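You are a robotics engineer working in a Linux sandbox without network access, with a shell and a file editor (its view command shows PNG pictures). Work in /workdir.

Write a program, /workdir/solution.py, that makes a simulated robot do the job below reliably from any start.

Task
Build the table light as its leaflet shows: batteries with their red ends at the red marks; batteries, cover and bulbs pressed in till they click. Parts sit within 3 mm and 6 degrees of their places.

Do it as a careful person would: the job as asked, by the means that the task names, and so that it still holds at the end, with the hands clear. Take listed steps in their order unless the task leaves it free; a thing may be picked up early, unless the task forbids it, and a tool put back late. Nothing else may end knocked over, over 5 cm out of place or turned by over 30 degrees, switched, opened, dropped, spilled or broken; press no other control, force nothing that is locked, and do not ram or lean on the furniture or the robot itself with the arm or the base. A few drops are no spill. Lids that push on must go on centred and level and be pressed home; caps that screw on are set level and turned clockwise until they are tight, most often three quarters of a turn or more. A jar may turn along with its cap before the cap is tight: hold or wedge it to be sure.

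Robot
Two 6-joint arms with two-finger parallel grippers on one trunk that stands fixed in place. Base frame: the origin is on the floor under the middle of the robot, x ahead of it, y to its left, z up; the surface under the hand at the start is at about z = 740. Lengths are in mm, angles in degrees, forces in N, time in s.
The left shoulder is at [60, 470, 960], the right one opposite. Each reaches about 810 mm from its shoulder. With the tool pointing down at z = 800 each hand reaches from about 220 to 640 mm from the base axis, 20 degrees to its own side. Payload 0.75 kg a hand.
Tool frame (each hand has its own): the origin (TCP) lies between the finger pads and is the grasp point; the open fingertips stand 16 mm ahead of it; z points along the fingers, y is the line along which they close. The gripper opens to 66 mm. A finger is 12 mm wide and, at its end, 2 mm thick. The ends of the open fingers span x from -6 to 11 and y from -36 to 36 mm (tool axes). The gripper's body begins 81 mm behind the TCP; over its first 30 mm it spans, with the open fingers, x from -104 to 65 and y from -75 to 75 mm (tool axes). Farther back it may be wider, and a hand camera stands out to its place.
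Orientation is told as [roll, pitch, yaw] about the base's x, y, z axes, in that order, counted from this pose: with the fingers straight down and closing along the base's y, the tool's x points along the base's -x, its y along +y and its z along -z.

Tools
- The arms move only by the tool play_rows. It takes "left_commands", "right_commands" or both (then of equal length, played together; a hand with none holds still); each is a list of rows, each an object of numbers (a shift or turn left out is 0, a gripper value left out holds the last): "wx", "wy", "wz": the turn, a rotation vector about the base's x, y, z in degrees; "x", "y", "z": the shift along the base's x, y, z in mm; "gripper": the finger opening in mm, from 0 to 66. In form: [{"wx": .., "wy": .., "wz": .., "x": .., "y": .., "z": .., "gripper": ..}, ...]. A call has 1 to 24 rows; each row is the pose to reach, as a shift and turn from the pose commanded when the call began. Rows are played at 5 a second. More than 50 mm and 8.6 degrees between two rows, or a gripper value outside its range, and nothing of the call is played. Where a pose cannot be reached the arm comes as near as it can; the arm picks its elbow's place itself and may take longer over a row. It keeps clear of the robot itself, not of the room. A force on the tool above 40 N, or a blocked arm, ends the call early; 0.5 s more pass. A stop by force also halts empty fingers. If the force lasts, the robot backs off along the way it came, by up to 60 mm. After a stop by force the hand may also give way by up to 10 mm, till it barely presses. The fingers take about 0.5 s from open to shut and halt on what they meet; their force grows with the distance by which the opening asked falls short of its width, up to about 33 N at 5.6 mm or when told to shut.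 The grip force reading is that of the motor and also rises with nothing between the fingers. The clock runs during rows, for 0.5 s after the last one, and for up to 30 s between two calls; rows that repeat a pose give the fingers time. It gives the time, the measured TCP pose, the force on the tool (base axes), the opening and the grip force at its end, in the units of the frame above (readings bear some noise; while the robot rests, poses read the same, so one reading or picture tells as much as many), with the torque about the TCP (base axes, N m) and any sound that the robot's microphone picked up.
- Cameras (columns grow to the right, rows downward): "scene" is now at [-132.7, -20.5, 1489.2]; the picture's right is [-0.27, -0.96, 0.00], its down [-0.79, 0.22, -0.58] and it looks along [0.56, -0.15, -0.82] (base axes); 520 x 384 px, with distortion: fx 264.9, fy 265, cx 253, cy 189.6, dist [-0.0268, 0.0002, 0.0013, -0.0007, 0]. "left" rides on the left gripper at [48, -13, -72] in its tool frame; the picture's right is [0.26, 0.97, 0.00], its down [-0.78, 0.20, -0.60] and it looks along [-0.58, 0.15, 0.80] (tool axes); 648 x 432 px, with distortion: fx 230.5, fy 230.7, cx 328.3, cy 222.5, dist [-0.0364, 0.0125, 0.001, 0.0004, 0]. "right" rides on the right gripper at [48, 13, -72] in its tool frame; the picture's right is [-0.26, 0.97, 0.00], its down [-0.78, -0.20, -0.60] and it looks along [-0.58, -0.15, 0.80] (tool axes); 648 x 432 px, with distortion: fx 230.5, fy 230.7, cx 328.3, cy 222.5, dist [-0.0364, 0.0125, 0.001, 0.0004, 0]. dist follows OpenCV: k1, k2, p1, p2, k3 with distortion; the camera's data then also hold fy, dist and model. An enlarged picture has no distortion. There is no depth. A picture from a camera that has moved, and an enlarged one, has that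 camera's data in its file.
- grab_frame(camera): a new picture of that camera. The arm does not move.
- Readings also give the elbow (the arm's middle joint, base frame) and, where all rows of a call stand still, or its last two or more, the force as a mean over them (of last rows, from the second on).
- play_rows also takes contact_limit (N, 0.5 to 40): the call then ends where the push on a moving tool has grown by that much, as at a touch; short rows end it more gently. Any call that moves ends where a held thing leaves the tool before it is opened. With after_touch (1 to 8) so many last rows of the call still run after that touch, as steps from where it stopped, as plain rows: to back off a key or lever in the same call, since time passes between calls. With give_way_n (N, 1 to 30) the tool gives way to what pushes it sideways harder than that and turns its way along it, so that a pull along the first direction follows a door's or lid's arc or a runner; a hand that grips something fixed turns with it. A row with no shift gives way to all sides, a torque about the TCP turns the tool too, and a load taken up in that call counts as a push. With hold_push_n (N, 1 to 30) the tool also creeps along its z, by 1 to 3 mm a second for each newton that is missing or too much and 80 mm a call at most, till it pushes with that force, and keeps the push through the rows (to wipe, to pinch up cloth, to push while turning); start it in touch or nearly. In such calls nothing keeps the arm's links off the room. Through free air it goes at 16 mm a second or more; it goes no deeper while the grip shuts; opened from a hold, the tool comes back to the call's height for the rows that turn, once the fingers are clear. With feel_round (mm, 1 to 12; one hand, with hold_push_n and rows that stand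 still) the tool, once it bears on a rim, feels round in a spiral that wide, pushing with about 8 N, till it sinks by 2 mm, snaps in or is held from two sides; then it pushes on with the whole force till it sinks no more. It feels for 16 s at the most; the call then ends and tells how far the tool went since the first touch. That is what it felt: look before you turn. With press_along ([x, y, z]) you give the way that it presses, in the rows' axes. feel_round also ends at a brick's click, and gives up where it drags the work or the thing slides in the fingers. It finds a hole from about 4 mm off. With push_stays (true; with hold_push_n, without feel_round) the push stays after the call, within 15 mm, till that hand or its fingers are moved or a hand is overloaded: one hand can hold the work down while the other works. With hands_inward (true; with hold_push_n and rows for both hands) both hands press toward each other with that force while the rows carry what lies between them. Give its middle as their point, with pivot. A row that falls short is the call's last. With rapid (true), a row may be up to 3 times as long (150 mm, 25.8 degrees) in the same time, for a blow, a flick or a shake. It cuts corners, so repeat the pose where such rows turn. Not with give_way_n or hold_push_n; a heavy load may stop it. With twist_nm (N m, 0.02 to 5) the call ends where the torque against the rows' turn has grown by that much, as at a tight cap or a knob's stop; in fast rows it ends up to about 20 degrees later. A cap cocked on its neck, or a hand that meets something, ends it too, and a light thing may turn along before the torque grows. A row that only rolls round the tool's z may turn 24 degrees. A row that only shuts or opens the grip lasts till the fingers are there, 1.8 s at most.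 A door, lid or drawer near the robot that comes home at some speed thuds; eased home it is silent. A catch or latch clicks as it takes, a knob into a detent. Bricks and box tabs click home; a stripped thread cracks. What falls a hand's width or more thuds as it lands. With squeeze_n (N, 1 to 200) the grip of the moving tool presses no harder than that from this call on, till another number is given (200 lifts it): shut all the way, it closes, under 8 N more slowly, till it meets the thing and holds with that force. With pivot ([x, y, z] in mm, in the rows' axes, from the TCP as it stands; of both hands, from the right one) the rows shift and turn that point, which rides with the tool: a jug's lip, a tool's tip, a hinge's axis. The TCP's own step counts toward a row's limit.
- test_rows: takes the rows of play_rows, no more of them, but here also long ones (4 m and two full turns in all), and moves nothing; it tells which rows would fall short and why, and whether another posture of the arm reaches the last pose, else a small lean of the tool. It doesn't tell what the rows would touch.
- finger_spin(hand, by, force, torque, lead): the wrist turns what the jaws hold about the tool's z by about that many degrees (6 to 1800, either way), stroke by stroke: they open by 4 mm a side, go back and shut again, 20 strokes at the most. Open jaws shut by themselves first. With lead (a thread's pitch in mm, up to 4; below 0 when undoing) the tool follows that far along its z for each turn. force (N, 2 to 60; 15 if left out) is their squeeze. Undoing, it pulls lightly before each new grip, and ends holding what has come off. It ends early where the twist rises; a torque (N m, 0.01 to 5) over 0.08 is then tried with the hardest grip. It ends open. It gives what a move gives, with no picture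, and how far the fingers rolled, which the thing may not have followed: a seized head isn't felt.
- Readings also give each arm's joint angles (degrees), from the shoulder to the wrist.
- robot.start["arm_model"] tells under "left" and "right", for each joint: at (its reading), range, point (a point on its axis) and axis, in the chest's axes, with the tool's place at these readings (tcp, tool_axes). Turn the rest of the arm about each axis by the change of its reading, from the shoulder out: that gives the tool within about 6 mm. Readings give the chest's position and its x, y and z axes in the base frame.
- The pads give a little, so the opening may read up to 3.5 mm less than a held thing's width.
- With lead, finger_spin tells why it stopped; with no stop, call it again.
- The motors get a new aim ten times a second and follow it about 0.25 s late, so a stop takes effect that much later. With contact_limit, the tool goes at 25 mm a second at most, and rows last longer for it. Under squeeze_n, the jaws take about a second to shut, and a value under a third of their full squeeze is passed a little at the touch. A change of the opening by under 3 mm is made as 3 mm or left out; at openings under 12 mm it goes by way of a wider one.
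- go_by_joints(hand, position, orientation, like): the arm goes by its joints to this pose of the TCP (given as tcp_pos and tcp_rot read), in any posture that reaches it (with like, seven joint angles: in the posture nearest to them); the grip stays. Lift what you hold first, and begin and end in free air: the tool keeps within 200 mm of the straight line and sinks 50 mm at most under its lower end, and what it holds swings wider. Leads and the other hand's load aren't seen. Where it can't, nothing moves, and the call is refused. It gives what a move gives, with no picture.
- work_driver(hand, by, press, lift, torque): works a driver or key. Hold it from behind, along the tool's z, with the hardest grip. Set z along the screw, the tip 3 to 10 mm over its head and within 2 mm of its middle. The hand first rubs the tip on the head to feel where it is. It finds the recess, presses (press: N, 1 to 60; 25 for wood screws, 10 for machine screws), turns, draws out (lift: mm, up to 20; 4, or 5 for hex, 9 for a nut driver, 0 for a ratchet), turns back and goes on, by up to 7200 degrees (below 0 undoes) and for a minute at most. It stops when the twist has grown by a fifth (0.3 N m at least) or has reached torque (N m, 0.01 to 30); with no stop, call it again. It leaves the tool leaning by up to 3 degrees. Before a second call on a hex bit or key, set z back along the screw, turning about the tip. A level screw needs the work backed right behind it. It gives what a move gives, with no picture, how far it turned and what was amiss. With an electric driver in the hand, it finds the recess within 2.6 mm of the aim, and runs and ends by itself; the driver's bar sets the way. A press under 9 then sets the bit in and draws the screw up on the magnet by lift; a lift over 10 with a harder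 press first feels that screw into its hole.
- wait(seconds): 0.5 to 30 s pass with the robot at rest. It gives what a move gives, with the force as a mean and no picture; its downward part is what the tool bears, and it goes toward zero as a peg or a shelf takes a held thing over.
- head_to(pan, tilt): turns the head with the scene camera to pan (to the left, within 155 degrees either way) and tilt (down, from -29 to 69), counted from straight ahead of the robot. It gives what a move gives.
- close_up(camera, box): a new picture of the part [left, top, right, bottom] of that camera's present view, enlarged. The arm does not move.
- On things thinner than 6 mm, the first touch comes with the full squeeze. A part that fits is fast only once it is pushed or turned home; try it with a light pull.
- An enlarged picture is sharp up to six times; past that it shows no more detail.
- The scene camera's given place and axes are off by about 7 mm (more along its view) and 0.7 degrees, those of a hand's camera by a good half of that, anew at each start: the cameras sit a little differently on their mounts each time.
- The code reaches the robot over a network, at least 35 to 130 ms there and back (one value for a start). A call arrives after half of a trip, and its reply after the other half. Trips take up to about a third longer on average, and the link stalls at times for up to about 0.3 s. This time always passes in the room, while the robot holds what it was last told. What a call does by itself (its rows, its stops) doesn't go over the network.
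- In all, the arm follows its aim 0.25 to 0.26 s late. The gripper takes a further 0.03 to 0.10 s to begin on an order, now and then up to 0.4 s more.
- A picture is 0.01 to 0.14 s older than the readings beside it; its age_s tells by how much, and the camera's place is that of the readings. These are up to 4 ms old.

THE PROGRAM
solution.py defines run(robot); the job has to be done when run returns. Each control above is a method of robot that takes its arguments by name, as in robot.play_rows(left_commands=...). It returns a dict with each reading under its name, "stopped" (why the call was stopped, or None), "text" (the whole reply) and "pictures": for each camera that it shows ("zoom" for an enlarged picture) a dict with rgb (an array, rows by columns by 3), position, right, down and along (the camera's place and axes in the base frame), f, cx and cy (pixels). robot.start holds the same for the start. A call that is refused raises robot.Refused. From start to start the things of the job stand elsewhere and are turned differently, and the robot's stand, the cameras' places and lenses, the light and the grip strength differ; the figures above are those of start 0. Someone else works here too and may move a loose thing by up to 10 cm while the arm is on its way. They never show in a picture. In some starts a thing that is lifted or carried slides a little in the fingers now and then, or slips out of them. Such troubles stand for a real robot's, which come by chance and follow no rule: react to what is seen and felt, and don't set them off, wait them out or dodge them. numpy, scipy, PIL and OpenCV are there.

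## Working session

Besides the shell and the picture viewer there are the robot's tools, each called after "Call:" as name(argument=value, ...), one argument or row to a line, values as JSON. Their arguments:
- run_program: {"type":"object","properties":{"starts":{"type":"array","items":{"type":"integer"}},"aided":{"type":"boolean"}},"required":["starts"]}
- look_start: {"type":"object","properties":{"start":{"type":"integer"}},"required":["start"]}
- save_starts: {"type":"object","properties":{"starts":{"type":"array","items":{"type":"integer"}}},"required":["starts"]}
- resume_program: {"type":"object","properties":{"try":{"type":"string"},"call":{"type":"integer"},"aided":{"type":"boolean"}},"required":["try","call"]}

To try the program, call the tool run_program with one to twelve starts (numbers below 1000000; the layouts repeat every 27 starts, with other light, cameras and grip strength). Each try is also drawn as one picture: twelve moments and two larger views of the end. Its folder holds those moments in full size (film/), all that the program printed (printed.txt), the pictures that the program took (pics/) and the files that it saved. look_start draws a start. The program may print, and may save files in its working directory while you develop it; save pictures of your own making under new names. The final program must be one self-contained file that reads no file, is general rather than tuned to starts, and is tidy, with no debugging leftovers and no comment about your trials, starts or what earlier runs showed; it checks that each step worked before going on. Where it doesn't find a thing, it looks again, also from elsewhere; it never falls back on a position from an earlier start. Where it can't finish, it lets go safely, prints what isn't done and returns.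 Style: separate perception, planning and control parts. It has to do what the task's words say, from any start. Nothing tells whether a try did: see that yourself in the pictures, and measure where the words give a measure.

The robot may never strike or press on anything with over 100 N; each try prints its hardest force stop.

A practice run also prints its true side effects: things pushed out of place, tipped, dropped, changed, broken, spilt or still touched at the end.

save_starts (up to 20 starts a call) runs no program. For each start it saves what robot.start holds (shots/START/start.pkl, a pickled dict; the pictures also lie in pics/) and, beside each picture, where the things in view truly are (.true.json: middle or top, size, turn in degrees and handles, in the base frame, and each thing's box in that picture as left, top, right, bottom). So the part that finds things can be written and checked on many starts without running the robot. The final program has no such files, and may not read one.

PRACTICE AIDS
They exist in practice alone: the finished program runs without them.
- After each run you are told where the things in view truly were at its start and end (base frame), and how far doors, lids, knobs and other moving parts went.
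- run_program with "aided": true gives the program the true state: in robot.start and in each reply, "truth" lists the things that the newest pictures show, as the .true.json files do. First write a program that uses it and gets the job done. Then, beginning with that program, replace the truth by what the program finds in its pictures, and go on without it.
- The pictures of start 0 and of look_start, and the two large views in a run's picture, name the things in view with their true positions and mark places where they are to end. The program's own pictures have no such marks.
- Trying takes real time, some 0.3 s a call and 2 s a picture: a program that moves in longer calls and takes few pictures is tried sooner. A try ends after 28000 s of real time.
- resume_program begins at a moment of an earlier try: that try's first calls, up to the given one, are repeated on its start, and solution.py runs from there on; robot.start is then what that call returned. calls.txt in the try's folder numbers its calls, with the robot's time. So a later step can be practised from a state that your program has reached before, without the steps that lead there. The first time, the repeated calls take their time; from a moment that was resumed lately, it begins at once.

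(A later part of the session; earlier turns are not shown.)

```bash
cd /workdir && cat src/o_build.py
```

```text
# ======================================================================================
# Control, part 3: picking parts up and putting them in place
# ======================================================================================

PADS = np.array([PAD_X, 0.0, 10.0])
ENTERING_PUSHES = ((3.0, 0.0), (7.0, 0.0), (5.0, 3.0))  # newtons, and mm of stirring
SEATING_PUSHES = (3.0, 9.0, 16.0)
CLICK_PUSHES = (6.0, 13.0, 20.0, 24.0, 28.0)
# Where a part is aimed in each attempt, in mm along the camera's sight and across it.
AIMS = [(0, 0), (0, 0), (1.3, 0), (-1.3, 0), (0, 1.3), (0, -1.3)]


class Lost(Trouble):
    """A thing is not where it should be."""

    def __init__(self, thing, why):
        super().__init__(f"{thing.name}: {why}")
        self.thing = thing


class Misfit(Trouble):
    """A part goes home in a seat, but does not click there."""


def centred(hold, planned):
    """A part's pose in the tool frame once the pads have drawn it to their middle and squared it."""
    error = twist_between(planned, hold, PADS)
    return twist_pose(error * [1, 0, 1, 0.3, 1, 0.3], PADS) @ planned


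def take_hold(arm, tool, grip, opening):
    """Lowers the open hand from above to the tool pose and grips. Gives the joints' sag, and
    leaves the hand open and above again if that fails."""
    up = way_in(tool)
    arm.glide(shifted(tool, 28 * up), opening=opening)
    sag = arm.sag
    blocked = arm.close_in(PADS, apply(tool, PADS), 1.1, up) > 3.5
    if not blocked:
        arm.set_opening(0, squeeze_n=grip.squeeze)
    note('grip', miss=twist_between(tool, arm.tool), width=arm.width, f=arm.force, ff=arm.reply[arm.hand + '_finger_force'])  #D
    if blocked or not grip.width - 5 < arm.width < grip.width + 3:
        arm.misses.append(tool)
        arm.set_opening(opening, squeeze_n=FULL_SQUEEZE)
        arm.glide(shifted(tool, HOVER * up), 9, sag)
        raise Trouble("the fingers met something on the way down" if blocked else "the grip missed")
    return sag


class Carry:
    """One part in one hand, from its pick to its release."""

    def __init__(self, crew, planner, move):
        self.crew, self.planner, self.bench, self.move = crew, planner, planner.bench, move
        self.part, self.arm, self.hold, self.release = move.part, move.arm, None, FULL_OPENING

    @property
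    def holding(self):
        return self.arm.load is not None and self.arm.width > self.move.grip.width - 6

    @property
    def grip(self):
        """The grip as it has turned out."""
        return Grip(inv(self.hold), self.move.grip.width, self.move.grip.squeeze, 0.0)

    def inspect(self):
        """Measures the part from close by and suits the move to that; gives by how much higher than
        on the map the hand sees it."""
        for _ in range(3):
            move, part = self.move, self.part
            self.arm = arm = move.arm
            self.crew.travel(arm, self.planner.look_posture(move), self.bench.obstacles(), FULL_OPENING)
            view = self.crew.eyes.from_hand(arm, part.centre + (part.reach + 14) * directions(30))
            T0 = part.T  #D
            if not gauge_loose(part, view, self.bench):
                raise Lost(part, "not found where it was")
            over = self.bench.settle(part, view.eye)
            self.move = self.planner.revised(move) or move
            note('inspect', d=twist_between(T0, part.T, part.centre), over=over, grip=rotvec(TOOL_DOWN @ self.move.grip.T[:3, :3]), w=self.move.grip.width, open=self.move.opening, cost=self.move.cost)  #D
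            if self.move is move:
                raise Trouble(f"{part.name}: out of reach where it is")
            if self.move.arm is arm and np.linalg.norm(twist_between(move.tool, self.move.tool)[3:]) < 28:
                break
        self.arm = self.move.arm
        return over

    def pick(self):
        over = self.inspect()
        arm, part, move = self.arm, self.part, self.move
        tool, up = shifted(move.tool, over * UP), way_in(move.tool)
        self.crew.travel(arm, arm.posture_for(shifted(tool, HOVER * up)), self.bench.obstacles(), move.opening)
        sag = take_hold(arm, tool, move.grip, move.opening)
        self.hold = centred(inv(arm.tool) @ shifted(part.T, over * UP), inv(move.grip.T))
        arm.load = apply(self.hold, part.corners)
        arm.glide(shifted(arm.tool, HOVER * up), 9, sag)
        self.look()

    def look(self, spot=None):
        """Measures how the part sits in the hand; with a spot, gives its pose as its guide shows it."""
        arm, part, bench = self.arm, self.part, self.bench
        part.T = arm.tool @ self.hold
        if not self.holding:
            raise Lost(part, "it slipped out of the fingers")
        points, guide = part.centre + (part.reach + 6) * directions(30), spot and spot.guide
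        if guide:
            points = np.vstack([points, spot.T[:3, 3] + 32 * directions(20)])
        view = self.crew.eyes.from_hand(arm, points, 0.55 if guide in (bench.base, bench.tray) else 0.3)
        fit = gauge_held(part, view, arm.tool, bench.sight_blockers(but=part))
        note('held', view, [Thing(part.name, part.shape, fit.T)], share=fit.share, n=fit.count, d=twist_between(self.hold, inv(arm.tool) @ fit.T, PADS), w=arm.width)  #D
        if fit.share > 0.45:
            self.hold = inv(arm.tool) @ fit.T
        part.T, arm.load = arm.tool @ self.hold, apply(self.hold, part.corners)
        if spot:
            return self.sight(spot, view) if guide else like(part.shape, spot.T, part.T)

    def sight(self, spot, view):
        """The pose of the spot as the view shows its guide. The map of the base follows that."""
        bench, guide = self.bench, spot.guide
        seen = gauge_guide(guide, view, bench.sight_blockers(but=guide))
        note('guide', view, [Thing(guide.name, guide.shape, seen.T), self.part], bench.sight_blockers(but=guide), share=seen.share, n=seen.count, d=twist_between(guide.T, seen.T, spot.T[:3, 3]))  #D
        if seen.share < 0.5 or seen.count < 20:
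            raise Lost(guide, "not found where it was")
        target = like(self.part.shape, seen.T @ spot.local, self.part.T)
        if guide is bench.base:
            bench.move_base(seen.T)
        elif spot.seat:
            bench.move_base(shifted(bench.base.T, apply(seen.T, guide.middle) - guide.centre))
        return target

    def put(self, spot):
        target = self.bring_over(spot)
        if spot.guide:
            self.insert(spot, target)
        else:
            self.lay_down(spot, target)

    def bring_over(self, spot):
        """Carries the part to above the spot, anew if either turns out to have shifted."""
        arm, part = self.arm, self.part
        for _ in range(3):
            plan = self.planner.put_pose(arm, part, spot, self.grip)
            if plan is None:
                raise Trouble(f"{part.name}: it cannot be put there as it sits in the fingers")
            tool, self.release = plan
            self.crew.travel(arm, arm.posture_for(shifted(tool, spot.hover * UP)), self.bench.obstacles(but=part))
            target = self.look(spot)
            if np.linalg.norm(twist_between(tool, target @ inv(self.hold))) < 14:
                return target
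        raise Trouble(f"{part.name}: it keeps shifting")

    @property
    def lead(self):
        """The point of the part that has to find its way in, in the tool frame."""
        upright = isinstance(self.part.shape, Turned) and abs(self.part.T[2, 2]) > 0.9
        return apply(self.hold, np.zeros(3) if upright else self.part.middle)

    def goal(self, target, height):
        """Where the lead is when the part is so high over the target."""
        return apply(target @ inv(self.hold), self.lead) + height * UP

    def height_over(self, target):
        return (apply(self.arm.tool, self.lead) - self.goal(target, 0))[2]

    def line_up(self, spot, target):
        """Turns the part as it has to be on its way down to just over the spot; gives the target
        as it is seen from there."""
        arm, part = self.arm, self.part
        arm.glide(shifted(target, (spot.clear + 13) * UP) @ inv(self.hold))
        target = self.look(spot)
        for height in (9, 6):
            target = like(part.shape, target, arm.tool @ self.hold)
            if np.linalg.norm(twist_between(arm.tool @ self.hold, target)[3:]) > min(1.5, 55 / part.reach):
                arm.glide(shifted(target, (spot.clear + height) * UP) @ inv(self.hold))
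        return target

    def insert(self, spot, target):
        arm, part, mute = self.arm, self.part, 0
        for along, across in AIMS:
            target = self.line_up(spot, target)
            sight = unit((target[:3, 3] - apply(arm.tool, arm.mount[:3, 3])) * [1, 1, 0])
            target, sag = shifted(target, along * sight + across * np.cross(UP, sight)), arm.sag
            arm.close_in(self.lead, self.goal(target, spot.entry + 2), spot.tolerance)
            note('lined', miss=twist_between(target, arm.tool @ self.hold), f=arm.force, q=arm.q)  #D
            sure = not spot.clicks or self.bench.belongs(part, spot.seat)
            clicked = self.push_in(spot, target, sure)
            arm.relax(sag)
            if clicked:
                break
            target = self.look(spot)
            home = self.is_home(spot, target)
            note('seated', off=twist_between(target, part.T), home=home, f=arm.force)  #D
            mute += home
            if home and (not spot.clicks or sure and mute > 1 or self.is_fast(spot, sag)):
                break
            arm.glide(shifted(arm.tool, (spot.hover - self.height_over(target)) * UP), 7, sag)
            if home and not sure:
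                part.misfits.add(spot.seat.rank)
                raise Misfit(f"{part.name}: no click here, so it is tried elsewhere")
            target = self.look(spot)
        else:
            arm.misses.append(target @ inv(self.hold))
            raise Trouble(f"{part.name}: it does not go in")
        self.let_go(sag, spot.hover)
        part.T = like(part.shape, spot.T, part.T)
        if not clicked:
            self.confirm(spot)
        if spot.seat:
            self.bench.seat(part, spot.seat)

    def push_in(self, spot, target, sure):
        """Sets the part on its guide with a light push and, if it enters, presses it home; tells
        whether it clicked. Unless it surely belongs here, it is not forced once it is down."""
        arm, heard = self.arm, self.arm.clicks
        arm.creep(self.lead, self.goal(target, spot.entry - 2))
        touch = arm.aim
        for newtons, stir in ENTERING_PUSHES:
            arm.press(touch, self.lead, newtons, stir)
            note('enter', N=newtons, miss=twist_between(target, arm.tool @ self.hold), f=arm.force, click=arm.clicks - heard)  #D
            if self.height_over(target) < spot.entry - 3 or arm.clicks > heard:
                break
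        else:
            return False
        touch = arm.lowered(touch, spot.entry - 2 - 2 * spot.clicks)
        for newtons in CLICK_PUSHES if spot.clicks else SEATING_PUSHES:
            if arm.clicks > heard:
                break
            with suppress(Trouble):
                arm.press(touch, self.lead, newtons)
            note('press', N=newtons, miss=twist_between(target, arm.tool @ self.hold), f=arm.force, click=arm.clicks - heard, w=arm.width)  #D
            down = self.height_over(target) < 0.9
            if arm.astray or down and (not spot.clicks or not sure and newtons >= 20):
                break
        return spot.clicks and arm.clicks > heard

    def is_home(self, spot, target):
        off = apply(self.arm.tool, self.lead) - self.goal(target, 0)
        return off[2] < (1.7 if spot.clicks else 2.0) and np.hypot(*off[:2]) < 6.5

    def is_fast(self, spot, sag):
        """Tries a part that is home with a light pull, and sets it back if it holds."""
        arm, down = self.arm, self.arm.tool
        arm.glide(shifted(down, 8 * UP), 4, sag)
        high = self.height_over(self.look(spot))
        note('pulled', high=high, f=arm.force, up=(arm.tool - down)[2, 3])  #D
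        if high < 2.5:
            arm.glide(shifted(down, -2 * UP), 4, sag)
            arm.relax(sag)
        return high < 2.5

    def lay_down(self, spot, target):
        arm, part = self.arm, self.part
        arm.glide(shifted(target, 12 * UP) @ inv(self.hold))
        sag = arm.sag
        arm.close_in(self.lead, self.goal(target, 0), 3.0)
        arm.press(arm.aim, self.lead, 2.0)
        arm.relax(sag)
        part.T = arm.tool @ self.hold
        self.bench.settle(part)
        self.let_go(sag, spot.hover)

    def let_go(self, sag, height):
        arm = self.arm
        arm.set_opening(self.release, squeeze_n=FULL_SQUEEZE)
        arm.load = None
        arm.glide(shifted(arm.tool, height * way_in(arm.tool)), 8, sag)

    def confirm(self, spot):
        """Looks whether the part has stayed where it was put."""
        part, bench = self.part, self.bench
        view = self.crew.eyes.from_hand(self.arm, part.centre + (part.reach + 25) * directions(30), 0.5)
        target = self.sight(spot, view)
        if not gauge_loose(part, view, bench):
            raise Lost(part, "it did not stay where it was put")
        off = twist_between(like(part.shape, target, part.T), part.T)
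        note('stayed', off=off)  #D
        if np.linalg.norm(off[:3]) > 4.5 or np.linalg.norm(off[3:]) > 7:
            raise Trouble(f"{part.name}: it sits askew")
        part.T = like(part.shape, spot.T, part.T)


# ======================================================================================
# Control, part 4: the job
# ======================================================================================

class Builder:
    """Works through the leaflet's steps."""

    def __init__(self, robot):
        self.crew = Crew(robot)
        self.scout = Scout(self.crew)
        self.steps, self.planner, self.bench = [], None, None

    def prepare(self):
        self.steps = self.scout.survey()
        self.bench = self.scout.bench
        self.planner = Planner(self.crew.arms, self.bench)

    def build(self):
        for step in self.steps:
            for _ in range(5 * len(step) + 8):
                seats = [seat for seat in step if seat.part is None]
                if not seats:
                    break
                checkpoint(self)  #D
                self.work_on(seats)
            else:
                raise Trouble("too many attempts")

    def work_on(self, seats):
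        """Makes one move toward filling the seats, or recovers from its failure."""
        carry = Carry(self.crew, self.planner, self.choose(seats))
        move = carry.move  #D
        note('MOVE', part=move.part.name, at=move.part.centre.round(), arm=move.arm.hand, cost=move.cost, to=move.spot.T[:3, 3].round(), seat=bool(move.spot.seat))  #D
        try:
            carry.pick()
        except Trouble as trouble:
            if not carry.holding:
                return self.recover(carry, trouble)
        self.deliver(carry)

    def choose(self, seats):
        """The next move; where there is none, the bench is looked over and rearranged for one."""
        planner = self.planner
        self.place_base()
        for looks_left in (2, 1, 0):
            parts = [part for part in self.bench.loose if any(part.shape is seat.shape for seat in seats)]
            move = (planner.next_move(seats) or planner.next_move(seats, leeway=2.5)
                    or next(filter(None, map(planner.clearing_move, planner.in_the_way(parts))), None))
            if move:
                return move
            if looks_left:
                self.scout.take_stock()
                self.place_base()
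        raise Trouble(f"no way is found to bring a {seats[0].name} to its place")

    def deliver(self, carry):
        """Puts a held part where it is to go, or else where it can wait."""
        spot, searches = carry.move.spot, 2
        for _ in range(8):
            try:
                return carry.put(spot)
            except Trouble as trouble:
                if not carry.holding:
                    return self.recover(carry, trouble)
                print(trouble)
                note('TROUBLE', why=str(trouble))  #D
                self.crew.back_off(carry.arm)
                if isinstance(trouble, Lost) and spot.seat and searches:
                    searches -= 1
                    self.scout.find_base()
                    spot = self.planner.spot_of(spot.seat)
                else:
                    held = carry.arm, carry.part, carry.grip
                    spot = (isinstance(trouble, Misfit) and self.planner.seat_for(*held)
                            or self.planner.rest_for(*held, but=spot) or spot)
        raise Trouble(f"{carry.part.name}: it cannot be put down")

    def recover(self, carry, trouble):
        """Frees the empty hand, and finds out what has become of its part."""
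        print(trouble)
        note('TROUBLE', why=str(trouble))  #D
        arm = carry.arm
        dropped, arm.load = arm.load is not None, None
        if dropped:
            carry.part.T = arm.tool @ carry.hold
        self.crew.back_off(arm)
        if dropped or getattr(trouble, "thing", None) is carry.part:
            self.scout.seek(carry.part)
        elif isinstance(trouble, Lost):
            self.scout.take_stock()

    def place_base(self):
        """Draws the base to where the arms can work on it, unless it has been found fit there."""
        for _ in range(4):
            if self.planner.base_is_settled():
                return
            plan = self.planner.best_drag(least_gain=4.0)
            if plan:
                try:
                    self.drag(*plan)
                except Trouble as trouble:
                    print(trouble)
                    note('TROUBLE', why=str(trouble))  #D
                    plan[0].set_opening(plan[1].width + 10)
                    self.crew.back_off(plan[0])
                self.scout.find_base()

    def drag(self, arm, grip, path):
        crew, bench, opening = self.crew, self.bench, grip.width + 10
        crew.travel(arm, arm.posture_for(shifted(path[0] @ grip.T, HOVER * UP)), bench.obstacles(), FULL_OPENING)
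        view = crew.eyes.from_hand(arm, apply(bench.base.T, bench.base.corners), 0.55)
        seen = gauge_guide(bench.base, view, bench.parts)
        note('dragfrom', view, [Thing('base', bench.base.shape, seen.T)], share=seen.share, d=twist_between(bench.base.T, seen.T), at=flat_place(path[0]), to=flat_place(path[-1]))  #D
        if seen.share < 0.6:
            raise Lost(bench.base, "not found where it was")
        sag = take_hold(arm, seen.T @ grip.T, grip, opening)
        level = shifted(path, (seen.T[2, 3] - TABLE_Z) * UP) @ grip.T
        arm.follow(list(arm.posture_for(level[2::2])), speed=18)
        note('dragged', off=twist_between(level[-1], arm.tool), f=arm.force, w=arm.width)  #D
        arm.relax(sag)
        bench.move_base(arm.tool @ inv(grip.T))
        arm.set_opening(opening)
        arm.glide(shifted(arm.tool, HOVER * UP), 9, sag)

    def finish(self):
        """Lets go of what is still held, clears the hands and tells what is not done."""
        if self.bench:
            for arm in self.crew.arms:
                try:
                    self.crew.retire(arm, self.bench)
                except Trouble as trouble:
                    print(f"The {arm.hand} hand could not be parked: {trouble}")
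        open_seats = [seat.name for step in self.steps for seat in step if seat.part is None]
        if not self.steps or open_seats:
            print("Not done:", ", ".join(open_seats) or "the whole light")
        else:
            print("The light is built.")


def run(robot):
    builder = Builder(robot)
    try:
        builder.prepare()
        builder.build()
    except Trouble as trouble:
        print("Stopped:", trouble)
    builder.finish()
```

Call:
resume_program(
  try="024_start8",
  call=444,
  aided=true,
)

```text
start 8: the program ran to its end; ended at 1264 s after 512 calls; force stops 0; side effects: light shade1 is still touched; picture: runs/026_start8/film.png
truly, at the start (base frame, mm): table light base middle [356.0, 19.0, 761.0], turned -162.0 degrees; short stem middle [247.0, 172.0, 770.0], turned -43.0 degrees; red shade middle [224.0, -147.0, 764.0], turned -179.0 degrees; medium stem middle [432.0, 217.0, 765.0], turned -106.0 degrees; yellow shade middle [530.0, -211.0, 768.0], turned 111.0 degrees; tall stem middle [245.0, 407.0, 798.0], turned -180.0 degrees; green shade middle [404.0, -300.0, 768.0], turned 44.0 degrees; medium stem middle [221.0, 244.0, 780.0], turned 131.0 degrees; purple shade middle [474.0, -284.0, 768.0], turned -79.0 degrees; short stem middle [506.0, 298.0, 778.0], turned 163.0 degrees; blue shade middle [482.0, -117.0, 768.0], turned 89.0 degrees; push-in bulb middle [397.0, 431.0, 755.0], turned -102.0 degrees; push-in bulb middle [307.0, 171.0, 747.0], turned 174.0 degrees; push-in bulb middle [399.0, 318.0, 755.0], turned -131.0 degrees; push-in bulb middle [533.0, 345.0, 755.0], turned -5.0 degrees; battery middle [599.0, 331.0, 747.0], turned 108.0 degrees
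truly, at the end (base frame, mm): table light base middle [355.0, 23.0, 761.0], turned -162.0 degrees; short stem middle [460.0, 27.0, 782.0], turned 97.0 degrees; medium stem middle [317.0, -18.0, 792.0], turned 139.0 degrees; yellow shade middle [412.0, 12.0, 837.0], turned 145.0 degrees; tall stem middle [364.0, -4.0, 802.0], turned 90.0 degrees; green shade middle [404.0, -300.0, 768.0], turned 44.0 degrees; medium stem middle [412.0, 12.0, 792.0], turned -65.0 degrees; purple shade middle [317.0, -18.0, 837.0], turned 147.0 degrees; short stem middle [269.0, -34.0, 782.0], turned -25.0 degrees; blue shade middle [268.0, -35.0, 817.0], turned 73.0 degrees; push-in bulb middle [317.0, -18.0, 844.0], turned 127.0 degrees; push-in bulb middle [364.0, -4.0, 864.0], turned 66.0 degrees; push-in bulb middle [412.0, 12.0, 844.0], turned 24.0 degrees; push-in bulb middle [460.0, 27.0, 824.0], turned 56.0 degrees; battery middle [374.0, 57.0, 780.0], turned -162.0 degrees; battery middle [320.0, 40.0, 780.0], turned -163.0 degrees
bulb: no click here, so it is tried elsewhere
bulb: no click here, so it is tried elsewhere
bulb: no click here, so it is tried elsewhere
bulb: no click here, so it is tried elsewhere
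stem: not found where it was
stem: not found where it was
stem: not found where it was
stem: not found where it was
too many troubles
```

```bash
cd /workdir && ls runs | tail -3 && grep -E "MOVE|heard|TROUBLE|seated|lined|pulled|stayed" runs/026_*/log.txt | cut -c1-170
```

```text
024_start8
025_start8
026_start8
1 c444 0s MOVE part=bulb at=[506 419 755] arm=left cost=1.07 to=[363 -5.0 844] seat=True
27 c463 614s lined miss=[-0.4 -0.2 11.2 -1.0 -0.7 0.3] f=[-2.3 7.0 1.2] q=[73.3 40.6 78.9 -60.5 65.9 107.6]
36 c470 622s seated off=[-4.2 -1.0 0.6 0.1 4.3 -0.0] home=True f=[-1.0 2.6 0.0]
40 c472 624s pulled high=9.80 f=[-0.1 -0.5 -4.1] up=9.02
41 c473 625s TROUBLE why=bulb: no click here, so it is tried elsewhere
54 c481 634s lined miss=[0.2 -0.0 10.4 0.7 -0.9 0.1] f=[-0.7 1.3 -0.8] q=[79 41.5 82.3 -62.6 65.2 111.7]
63 c488 642s seated off=[-3.1 -0.6 0.3 -0.5 3.3 0.0] home=True f=[-1.2 3.4 0.4]
67 c490 643s pulled high=6.62 f=[0.0 -3.7 -2.7] up=5.81
68 c491 645s TROUBLE why=bulb: no click here, so it is tried elsewhere
81 c500 660s lined miss=[-0.3 -0.4 8.6 0.8 0.7 -0.6] f=[0.3 0.3 -3.0] q=[56.1 30.3 109.4 108.1 30.1 -131.2]
89 c506 668s seated off=[-0.6 2.3 4.7 5.1 3.2 0.1] home=False f=[-1.7 2.7 -0.1]
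106 c519 682s lined miss=[-1.1 -0.8 9.2 0.2 0.4 -0.8] f=[-3.6 4.1 2.5] q=[56.2 30.4 109.3 108.5 30.3 -132]
111 c524 688s heard what=snap
113 c527 692s MOVE part=bulb at=[404 429 755] arm=left cost=1.30 to=[364 -6.0 844] seat=True
137 c545 724s lined miss=[0.4 -0.1 10.7 -0.1 0.7 -0.2] f=[-1.9 1.3 1.4] q=[38.4 44.7 70.7 61.4 73.7 -111.2]
146 c552 732s seated off=[2.3 3.5 0.6 3.3 -2.0 -0.1] home=True f=[0.4 -0.8 0.4]
150 c554 733s pulled high=5.50 f=[-0.8 0.1 -3.5] up=4.79
151 c555 735s TROUBLE why=bulb: no click here, so it is tried elsewhere
168 c568 754s lined miss=[0.5 0.5 9.6 1.0 0.5 0.4] f=[0.4 0.4 -2.2] q=[72.4 29 105.3 -88.4 32.8 113.9]
176 c574 763s seated off=[-1.7 0.9 5.4 2.0 2.6 0.0] home=False f=[-0.2 1.8 -1.1]
192 c586 774s lined miss=[-0.4 -0.6 10.6 0.8 0.4 0.4] f=[-1.3 3.4 0.9] q=[72.6 28.9 105.2 -88.4 33 114.2]
200 c592 784s seated off=[1.8 -3.6 9.9 -0.6 -1.6 0.0] home=False f=[2.2 -2.3 -0.4]
212 c600 791s lined miss=[-0.4 0.3 8.2 -0.0 0.2 -0.6] f=[-0.5 -0.5 3.0] q=[72.3 29.1 106.1 -92.3 32.5 118.2]
216 c604 796s heard what=snap
218 c607 800s MOVE part=bulb at=[309 169 747] arm=left cost=1.71 to=[364 -6.0 844] seat=True
248 c631 833s lined miss=[-0.5 -0.3 9.0 -0.6 0.2 -0.3] f=[-0.3 0.9 0.8] q=[39 42.4 75 62.1 69 -111.2]
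253 c636 840s heard what=snap
255 c639 844s MOVE part=bulb at=[539 341 755] arm=left cost=1.96 to=[412 9.0 824] seat=True
291 c668 881s lined miss=[-0.1 0.6 10.4 -0.4 0.5 0.4] f=[-5.8 4.0 1.5] q=[31.4 49.6 79 84.2 70.7 52.8]
302 c677 892s seated off=[1.2 1.9 0.9 3.3 -5.2 -0.2] home=True f=[-1.3 0.1 -0.1]
306 c679 893s pulled high=4.80 f=[4.4 -3.3 -3.7] up=4.50
307 c680 895s TROUBLE why=bulb: no click here, so it is tried elsewhere
314 c690 911s MOVE part=bulb at=[404 316 755] arm=left cost=2.81 to=[410 9.0 824] seat=True
341 c711 942s lined miss=[0.7 0.1 11.2 0.0 0.4 -0.6] f=[-7.9 4.0 0.7] q=[32.7 52.5 63.4 66.2 78 -114.8]
346 c716 948s heard what=snap
348 c719 952s MOVE part=bulb at=[359 124 747] arm=left cost=1.14 to=[459 23 804] seat=True
371 c736 977s lined miss=[-0.5 -0.1 9.4 0.2 -0.3 -0.1] f=[-1.3 2.2 2.0] q=[28 54.5 71.9 84.4 70.1 -125.4]
376 c741 984s heard what=snap
378 c744 988s MOVE part=blue shade at=[481 -121 768] arm=right cost=0.16 to=[268 -35 797] seat=True
409 c769 1025s lined miss=[-0.0 -0.9 6.3 -0.4 0.0 -0.1] f=[-0.7 0.2 0.8] q=[66.8 30 90.6 -6.8 51.9 51.4]
417 c775 1032s seated off=[-1.9 -0.3 -0.5 -0.1 -0.1 -0.0] home=True f=[-0.6 -2.7 -0.5]
421 c778 1036s stayed off=[-2.2 -0.3 2.7 0.1 0.1 0.0]
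422 c778 1036s MOVE part=red shade at=[222 -148 764] arm=right cost=0.82 to=[460 22 797] seat=True
448 c798 1070s lined miss=[-1.1 -0.9 7.5 -0.0 0.4 0.5] f=[-5.6 -6.5 0.2] q=[54.6 55 45.6 -11.8 61.6 40.3]
456 c804 1076s seated off=[-3.2 -0.7 0.4 0.4 0.3 -0.0] home=True f=[1.6 2.7 0.2]
460 c807 1081s stayed off=[-2.3 -0.2 1.0 0.6 0.0 0.0]
461 c807 1081s MOVE part=purple shade at=[471 -288 768] arm=right cost=0.16 to=[317 -19.0 817] seat=True
488 c828 1112s lined miss=[-0.3 -0.0 9.4 -0.1 -0.3 0.1] f=[0.9 1.0 1.7] q=[62.7 33.7 79.1 -6.7 58.7 51.1]
495 c833 1117s seated off=[-1.9 -0.1 -0.5 0.4 -0.5 -0.0] home=True f=[1.1 1.2 0.2]
499 c836 1121s stayed off=[-2.0 -0.1 1.3 0.4 -0.3 -0.0]
500 c836 1121s MOVE part=yellow shade at=[530 -215 770] arm=right cost=0.25 to=[413 9.0 817] seat=True
527 c856 1149s lined miss=[0.1 -0.3 8.5 0.4 0.0 0.3] f=[-5.2 -6.7 -0.4] q=[57.6 43 64.5 -12.7 54.8 40.7]
535 c862 1155s TROUBLE why=stem: not found where it was
551 c883 1174s lined miss=[-1.0 0.2 10.1 -0.2 0.7 -0.5] f=[-2.1 -2.5 1.2] q=[58.1 42.3 66.4 -14.9 52.4 43.2]
559 c889 1181s TROUBLE why=stem: not found where it was
574 c909 1202s lined miss=[-0.1 -0.1 9.3 -0.0 0.6 0.3] f=[0.8 1.0 2.2] q=[58 42.5 67.2 -15.1 51.2 42.4]
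582 c915 1209s TROUBLE why=stem: not found where it was
597 c931 1230s MOVE part=yellow shade at=[449 -56 760] arm=right cost=0.25 to=[412 9.0 817] seat=True
623 c950 1257s lined miss=[1.0 -0.3 9.6 0.3 -0.3 0.3] f=[1.7 3.0 0.7] q=[57.6 43.1 64.1 -13.2 55.3 42.7]
```

View /workdir/runs/026_start8/film.png

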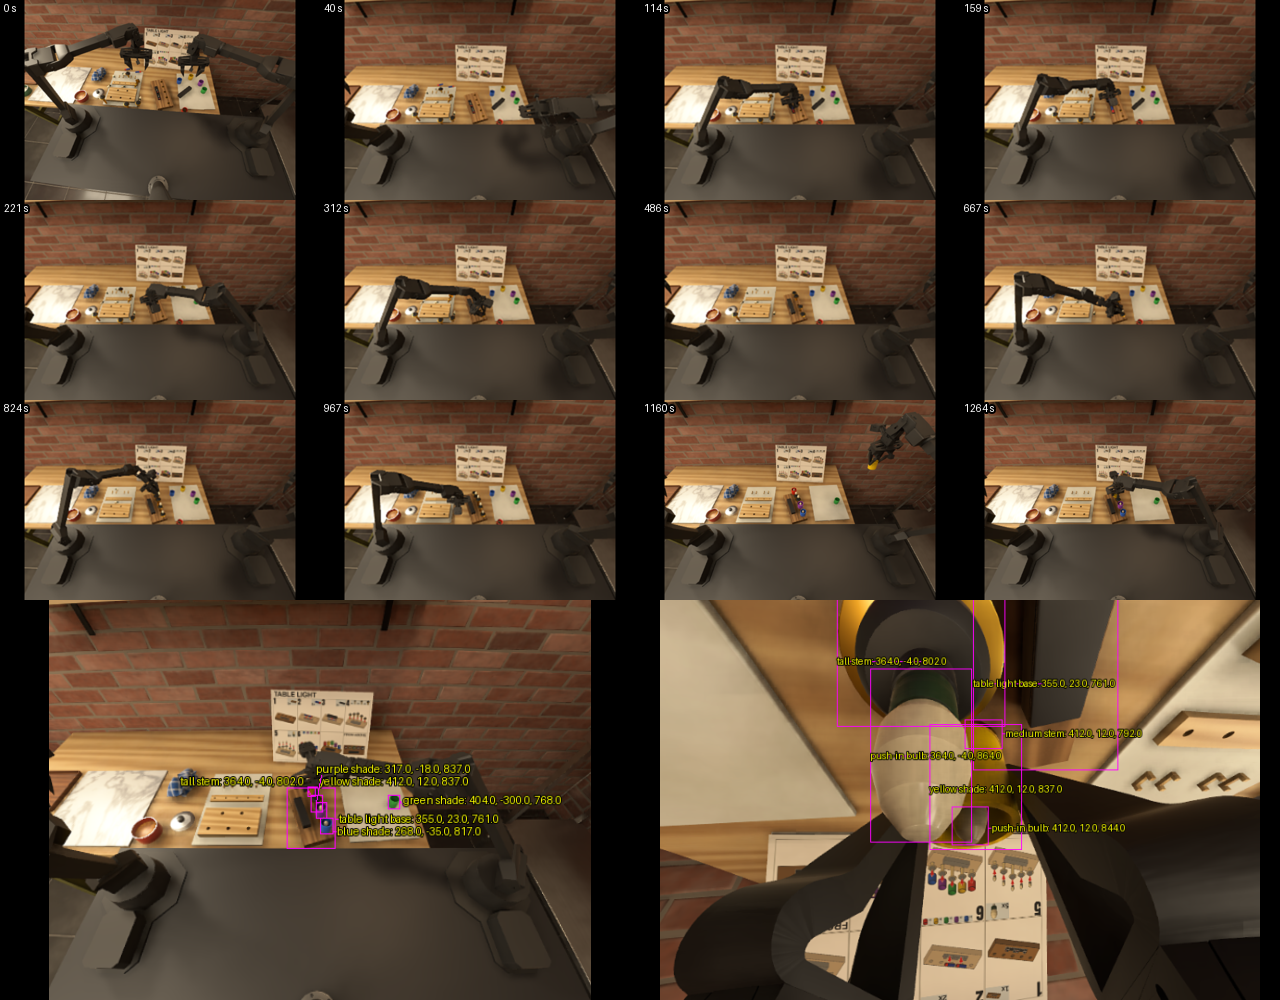

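```bash
cd /workdir; sed -n '405,425p;500,540p' runs/026_*/log.txt | cut -c1-190; cat src/i_gauge.py src/i_world.py
```

```text
# ======================================================================================
# Perception, part 6: measuring a known thing from close by
# ======================================================================================

GRIP_PLAY = spread(2.5, 0.5, 2.5, 3, 9, 2)  # how a part may sit between the pads, in the tool's axes


def likeness_of(part, view, bench):
    """How well a part's colours show in the view where it is believed to be; 1 is usual."""
    if part.name not in KINDS:
        return 1.0
    kind = KINDS[part.name]
    stencil = next(stencil for stencil in kind.stencils if stencil.shape is part.shape)
    painting = Painting(view, *bench.swatches(), (bench.tray, bench.base, bench.leaflet))
    for other in bench.parts:
        if other is not part and view.depth(other.centre) < view.depth(part.centre):
            painting.blank(other)
    return stencil.likeness([painting], part.T[None, :3, 3], part.T[None, :3, 2])[0] / kind.usual


def gauge_loose(part, view, bench):
    """Sets a loose part's pose by a close view, and tells whether it is there."""
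    others = bench.sight_blockers(but=part)
    fit = track(part, [view], others, spread(4, 4, 2, 6, 6, 6))
    part.T = fit.T
    if part.name in KINDS:
        fit = refit(part, [view], others, spread(2, 2, 1.5, 5, 5, 5))
        part.T = fit.T
    likeness = likeness_of(part, view, bench)
    note('loose', view, [part], others, share=fit.share, n=fit.count, like=likeness)  #D
    return fit.count > 15 and fit.share > 0.45 and (likeness * fit.share > 0.3 or fit.count > 80 and fit.share > 0.75)


def gauge_held(part, view, tool, others, play=GRIP_PLAY):
    """The fit of a part that is believed to sit between the pads of the tool."""
    pads = apply(tool, (PAD_X, 0, 10))
    J = lever(pads, part.centre) @ block_diag(tool[:3, :3], tool[:3, :3])
    doubt, best = J @ play @ J.T, None
    for swing in (0, -14, 14, -30, 30):
        start = twist_pose(np.r_[0, 0, 0, swing * tool[:3, 1]], pads) @ part.T
        for reach in (3.0, 7.0):
            fit = align(part, [view], others, doubt, reach, start)
            best = fit if best is None or fit.share > best.share + 0.03 else best
            if best.share > 0.78:
                return best
    return best


def gauge_guide(guide, view, others):
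    """The fit of the thing that a part is to go on or into."""
    sway = 1.5 if guide.name == "stem" else 0.6
    doubt = spread(4, 4, 2.5, sway, sway, 2)
    fits = [align(guide, [view], others, 1.5 * doubt, 1.5, rough.T)
            for rough in (align(guide, [view], others, doubt, 4.0), track(guide, [view], others, doubt))]
    return max(fits, key=lambda fit: fit.share * min(fit.count, 40))


def like(shape, T, near):
    """Of the poses in which a part looks as it does at T, the one closest to near."""
    if isinstance(shape, Turned):
        return pose(rot(turn_between(near[:3, 2], T[:3, 2])) @ near[:3, :3], T[:3, 3])
    return T if T[:3, 0] @ near[:3, 0] > 0 else T @ pose(about(2, 180.0))


# ======================================================================================
# The bench as it is known
# ======================================================================================

class Seat:
    """A part's place on the base. Coming down, the part meets its guide at entry mm above it and
    may meet other things from clear mm on; it sits on the base, or on the part in another seat.
    Seats of a higher rank are tried first."""

    def __init__(self, name, shape, T, entry, clear=None, clicks=False, on=None, tolerance=0.45, rank=0):
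        self.name, self.shape, self.T, self.clicks, self.on, self.rank = name, shape, T, clicks, on, rank
        self.entry, self.clear, self.tolerance, self.part = entry, clear or entry, tolerance, None


def building_steps(colours, lengths):
    """The leaflet's steps in their order, each a list of seats."""
    batteries = [Seat("battery", BATTERY, on_axis(bay - (BATTERY_WITH_NUB / 2, 0, 0), (1, 0, 0)), 9.0, clicks=True)
                 for bay in BAYS]
    cover = Seat("cover", COVER, pose(p=(0, HOLDER_Y, BOARD_TOP)), 12.0, clear=17.0, clicks=True)
    stems = [Seat("stem", STEMS[length], pose(p=hole - PEG * UP), PEG) for hole, length in zip(HOLES, lengths)]
    tops = [shifted(stem.T, stem.shape.length * UP) for stem in stems]
    bulbs = [Seat("bulb", BULB, shifted(top, -PIN * UP), PIN, clicks=True, on=stem, rank=stem.shape.length)
             for top, stem in zip(tops, stems)]
    shades = [Seat(colour + " shade", SHADES[colour], shifted(top, -DISH_BELOW_TOP * UP), 7.0,
                   clear=DISH_BELOW_TOP + BULB.length - PIN, on=stem, tolerance=0.9)
              for colour, top, stem in zip(colours, tops, stems)]
    return [batteries, [cover], stems, bulbs, shades]


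class Bench:
    """What is known to be where."""

    def __init__(self, base, tray, mat, leaflet):
        self.base, self.tray, self.mat, self.leaflet = base, tray, mat, leaflet
        self.parts, self.clutter, self.seats = [], [], []

    @property
    def loose(self):
        return [part for part in self.parts if all(seat.part is not part for seat in self.seats)]

    @property
    def riders(self):
        return [part for part in self.parts if part not in self.loose]

    def free_seats(self, part):
        return [seat for seat in self.seats if seat.part is None and seat.shape is part.shape]

    def seats_for(self, part):
        """The free seats in which the part is to be tried next."""
        seats = [seat for seat in self.free_seats(part) if seat.rank not in part.misfits]
        return [seat for seat in seats if seat.rank == max(other.rank for other in seats)]

    def belongs(self, part, seat):
        """Whether the part must be one for a seat of this rank, as there is no other choice left."""
        ranks = np.array([each.rank for each in self.free_seats(part)])
        refused = sum(other.shape is part.shape and seat.rank in other.misfits for other in self.loose)
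        return ranks.min() == seat.rank or len(ranks) - refused <= (ranks == seat.rank).sum()

    def move_base(self, T):
        self.base.T = flat_pose(*flat_place(T))
        for seat in self.seats:
            if seat.part:
                seat.part.T = self.base.T @ seat.T

    def seat(self, part, seat):
        seat.part, part.T = part, self.base.T @ seat.T
        if seat.name == "cover":
            self.base.shape = COVERED_BASE
            self.parts = self.loose

    def settle(self, part, eye=None):
        """Sets a part that is seen just over or under what it rests on onto that. Where it was seen
        from an eye, half of the gap is blamed on the range; gives the rest."""
        corners = apply(part.T, part.corners)
        over = (corners[:, 2] - self.floor(corners)).min()
        over = over / 2 if abs(over) < 5 else 0.0
        sight = UP if eye is None else unit(eye - part.centre)
        part.T = shifted(part.T, -over * (UP + sight / max(sight[2], 0.6)))
        return over

    def missing(self):
        """How many parts of each kind are needed and not known."""
        names = [seat.name for seat in self.seats if seat.part is None]
        loose = [part.name for part in self.loose]
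        return {name: names.count(name) - loose.count(name) for name in names
                if names.count(name) > loose.count(name)}

    def holds(self, point):
        """Whether a part could have got to that point."""
        return self.mat.centre[1] - 260 < point[1] < self.tray.centre[1] + 320 and on_bench(point)

    def sight_blockers(self, but=None):
        return [thing for thing in (self.base, self.tray, *self.parts) if thing is not but]

    def obstacles(self, but=None):
        return [TABLE, TRUNK, self.mat, self.leaflet, *self.clutter, *self.sight_blockers(but)]

    def floor(self, points):
        """The height of the table, or of the mat, rack or base on it, at each point."""
        height = np.zeros(points.shape[:-1])
        for thing in (self.mat, self.tray, self.base):
            local = apply(inv(thing.T), points)[..., :2]
            for xs, ys, zs in thing.shape.bounds:
                over = np.all((local > (xs[0], ys[0])) & (local < (xs[1], ys[1])), axis=-1)
                height = np.maximum(height, over * zs[1])
        return TABLE_Z + height

    def swatches(self):
        """Points all over the bench, and the colours that they have when they are bare."""
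        lo, hi = self.mat.centre - 170, self.tray.centre + 170
        points = np.array([(x, y, 0.0) for x in np.arange(lo[0], hi[0], 12) for y in np.arange(lo[1], hi[1], 12)])
        points[:, 2] = self.floor(points)
        known = {0: PAINTS["wood"][0], MAT_TOP: PAINTS["mat"][0], BOARD_TOP: PAINTS["walnut"][0]}
        colours = np.array([known.get(z - TABLE_Z, (1.05, 0.87, 0.62)) for z in points[:, 2]])
        return points, colours
```

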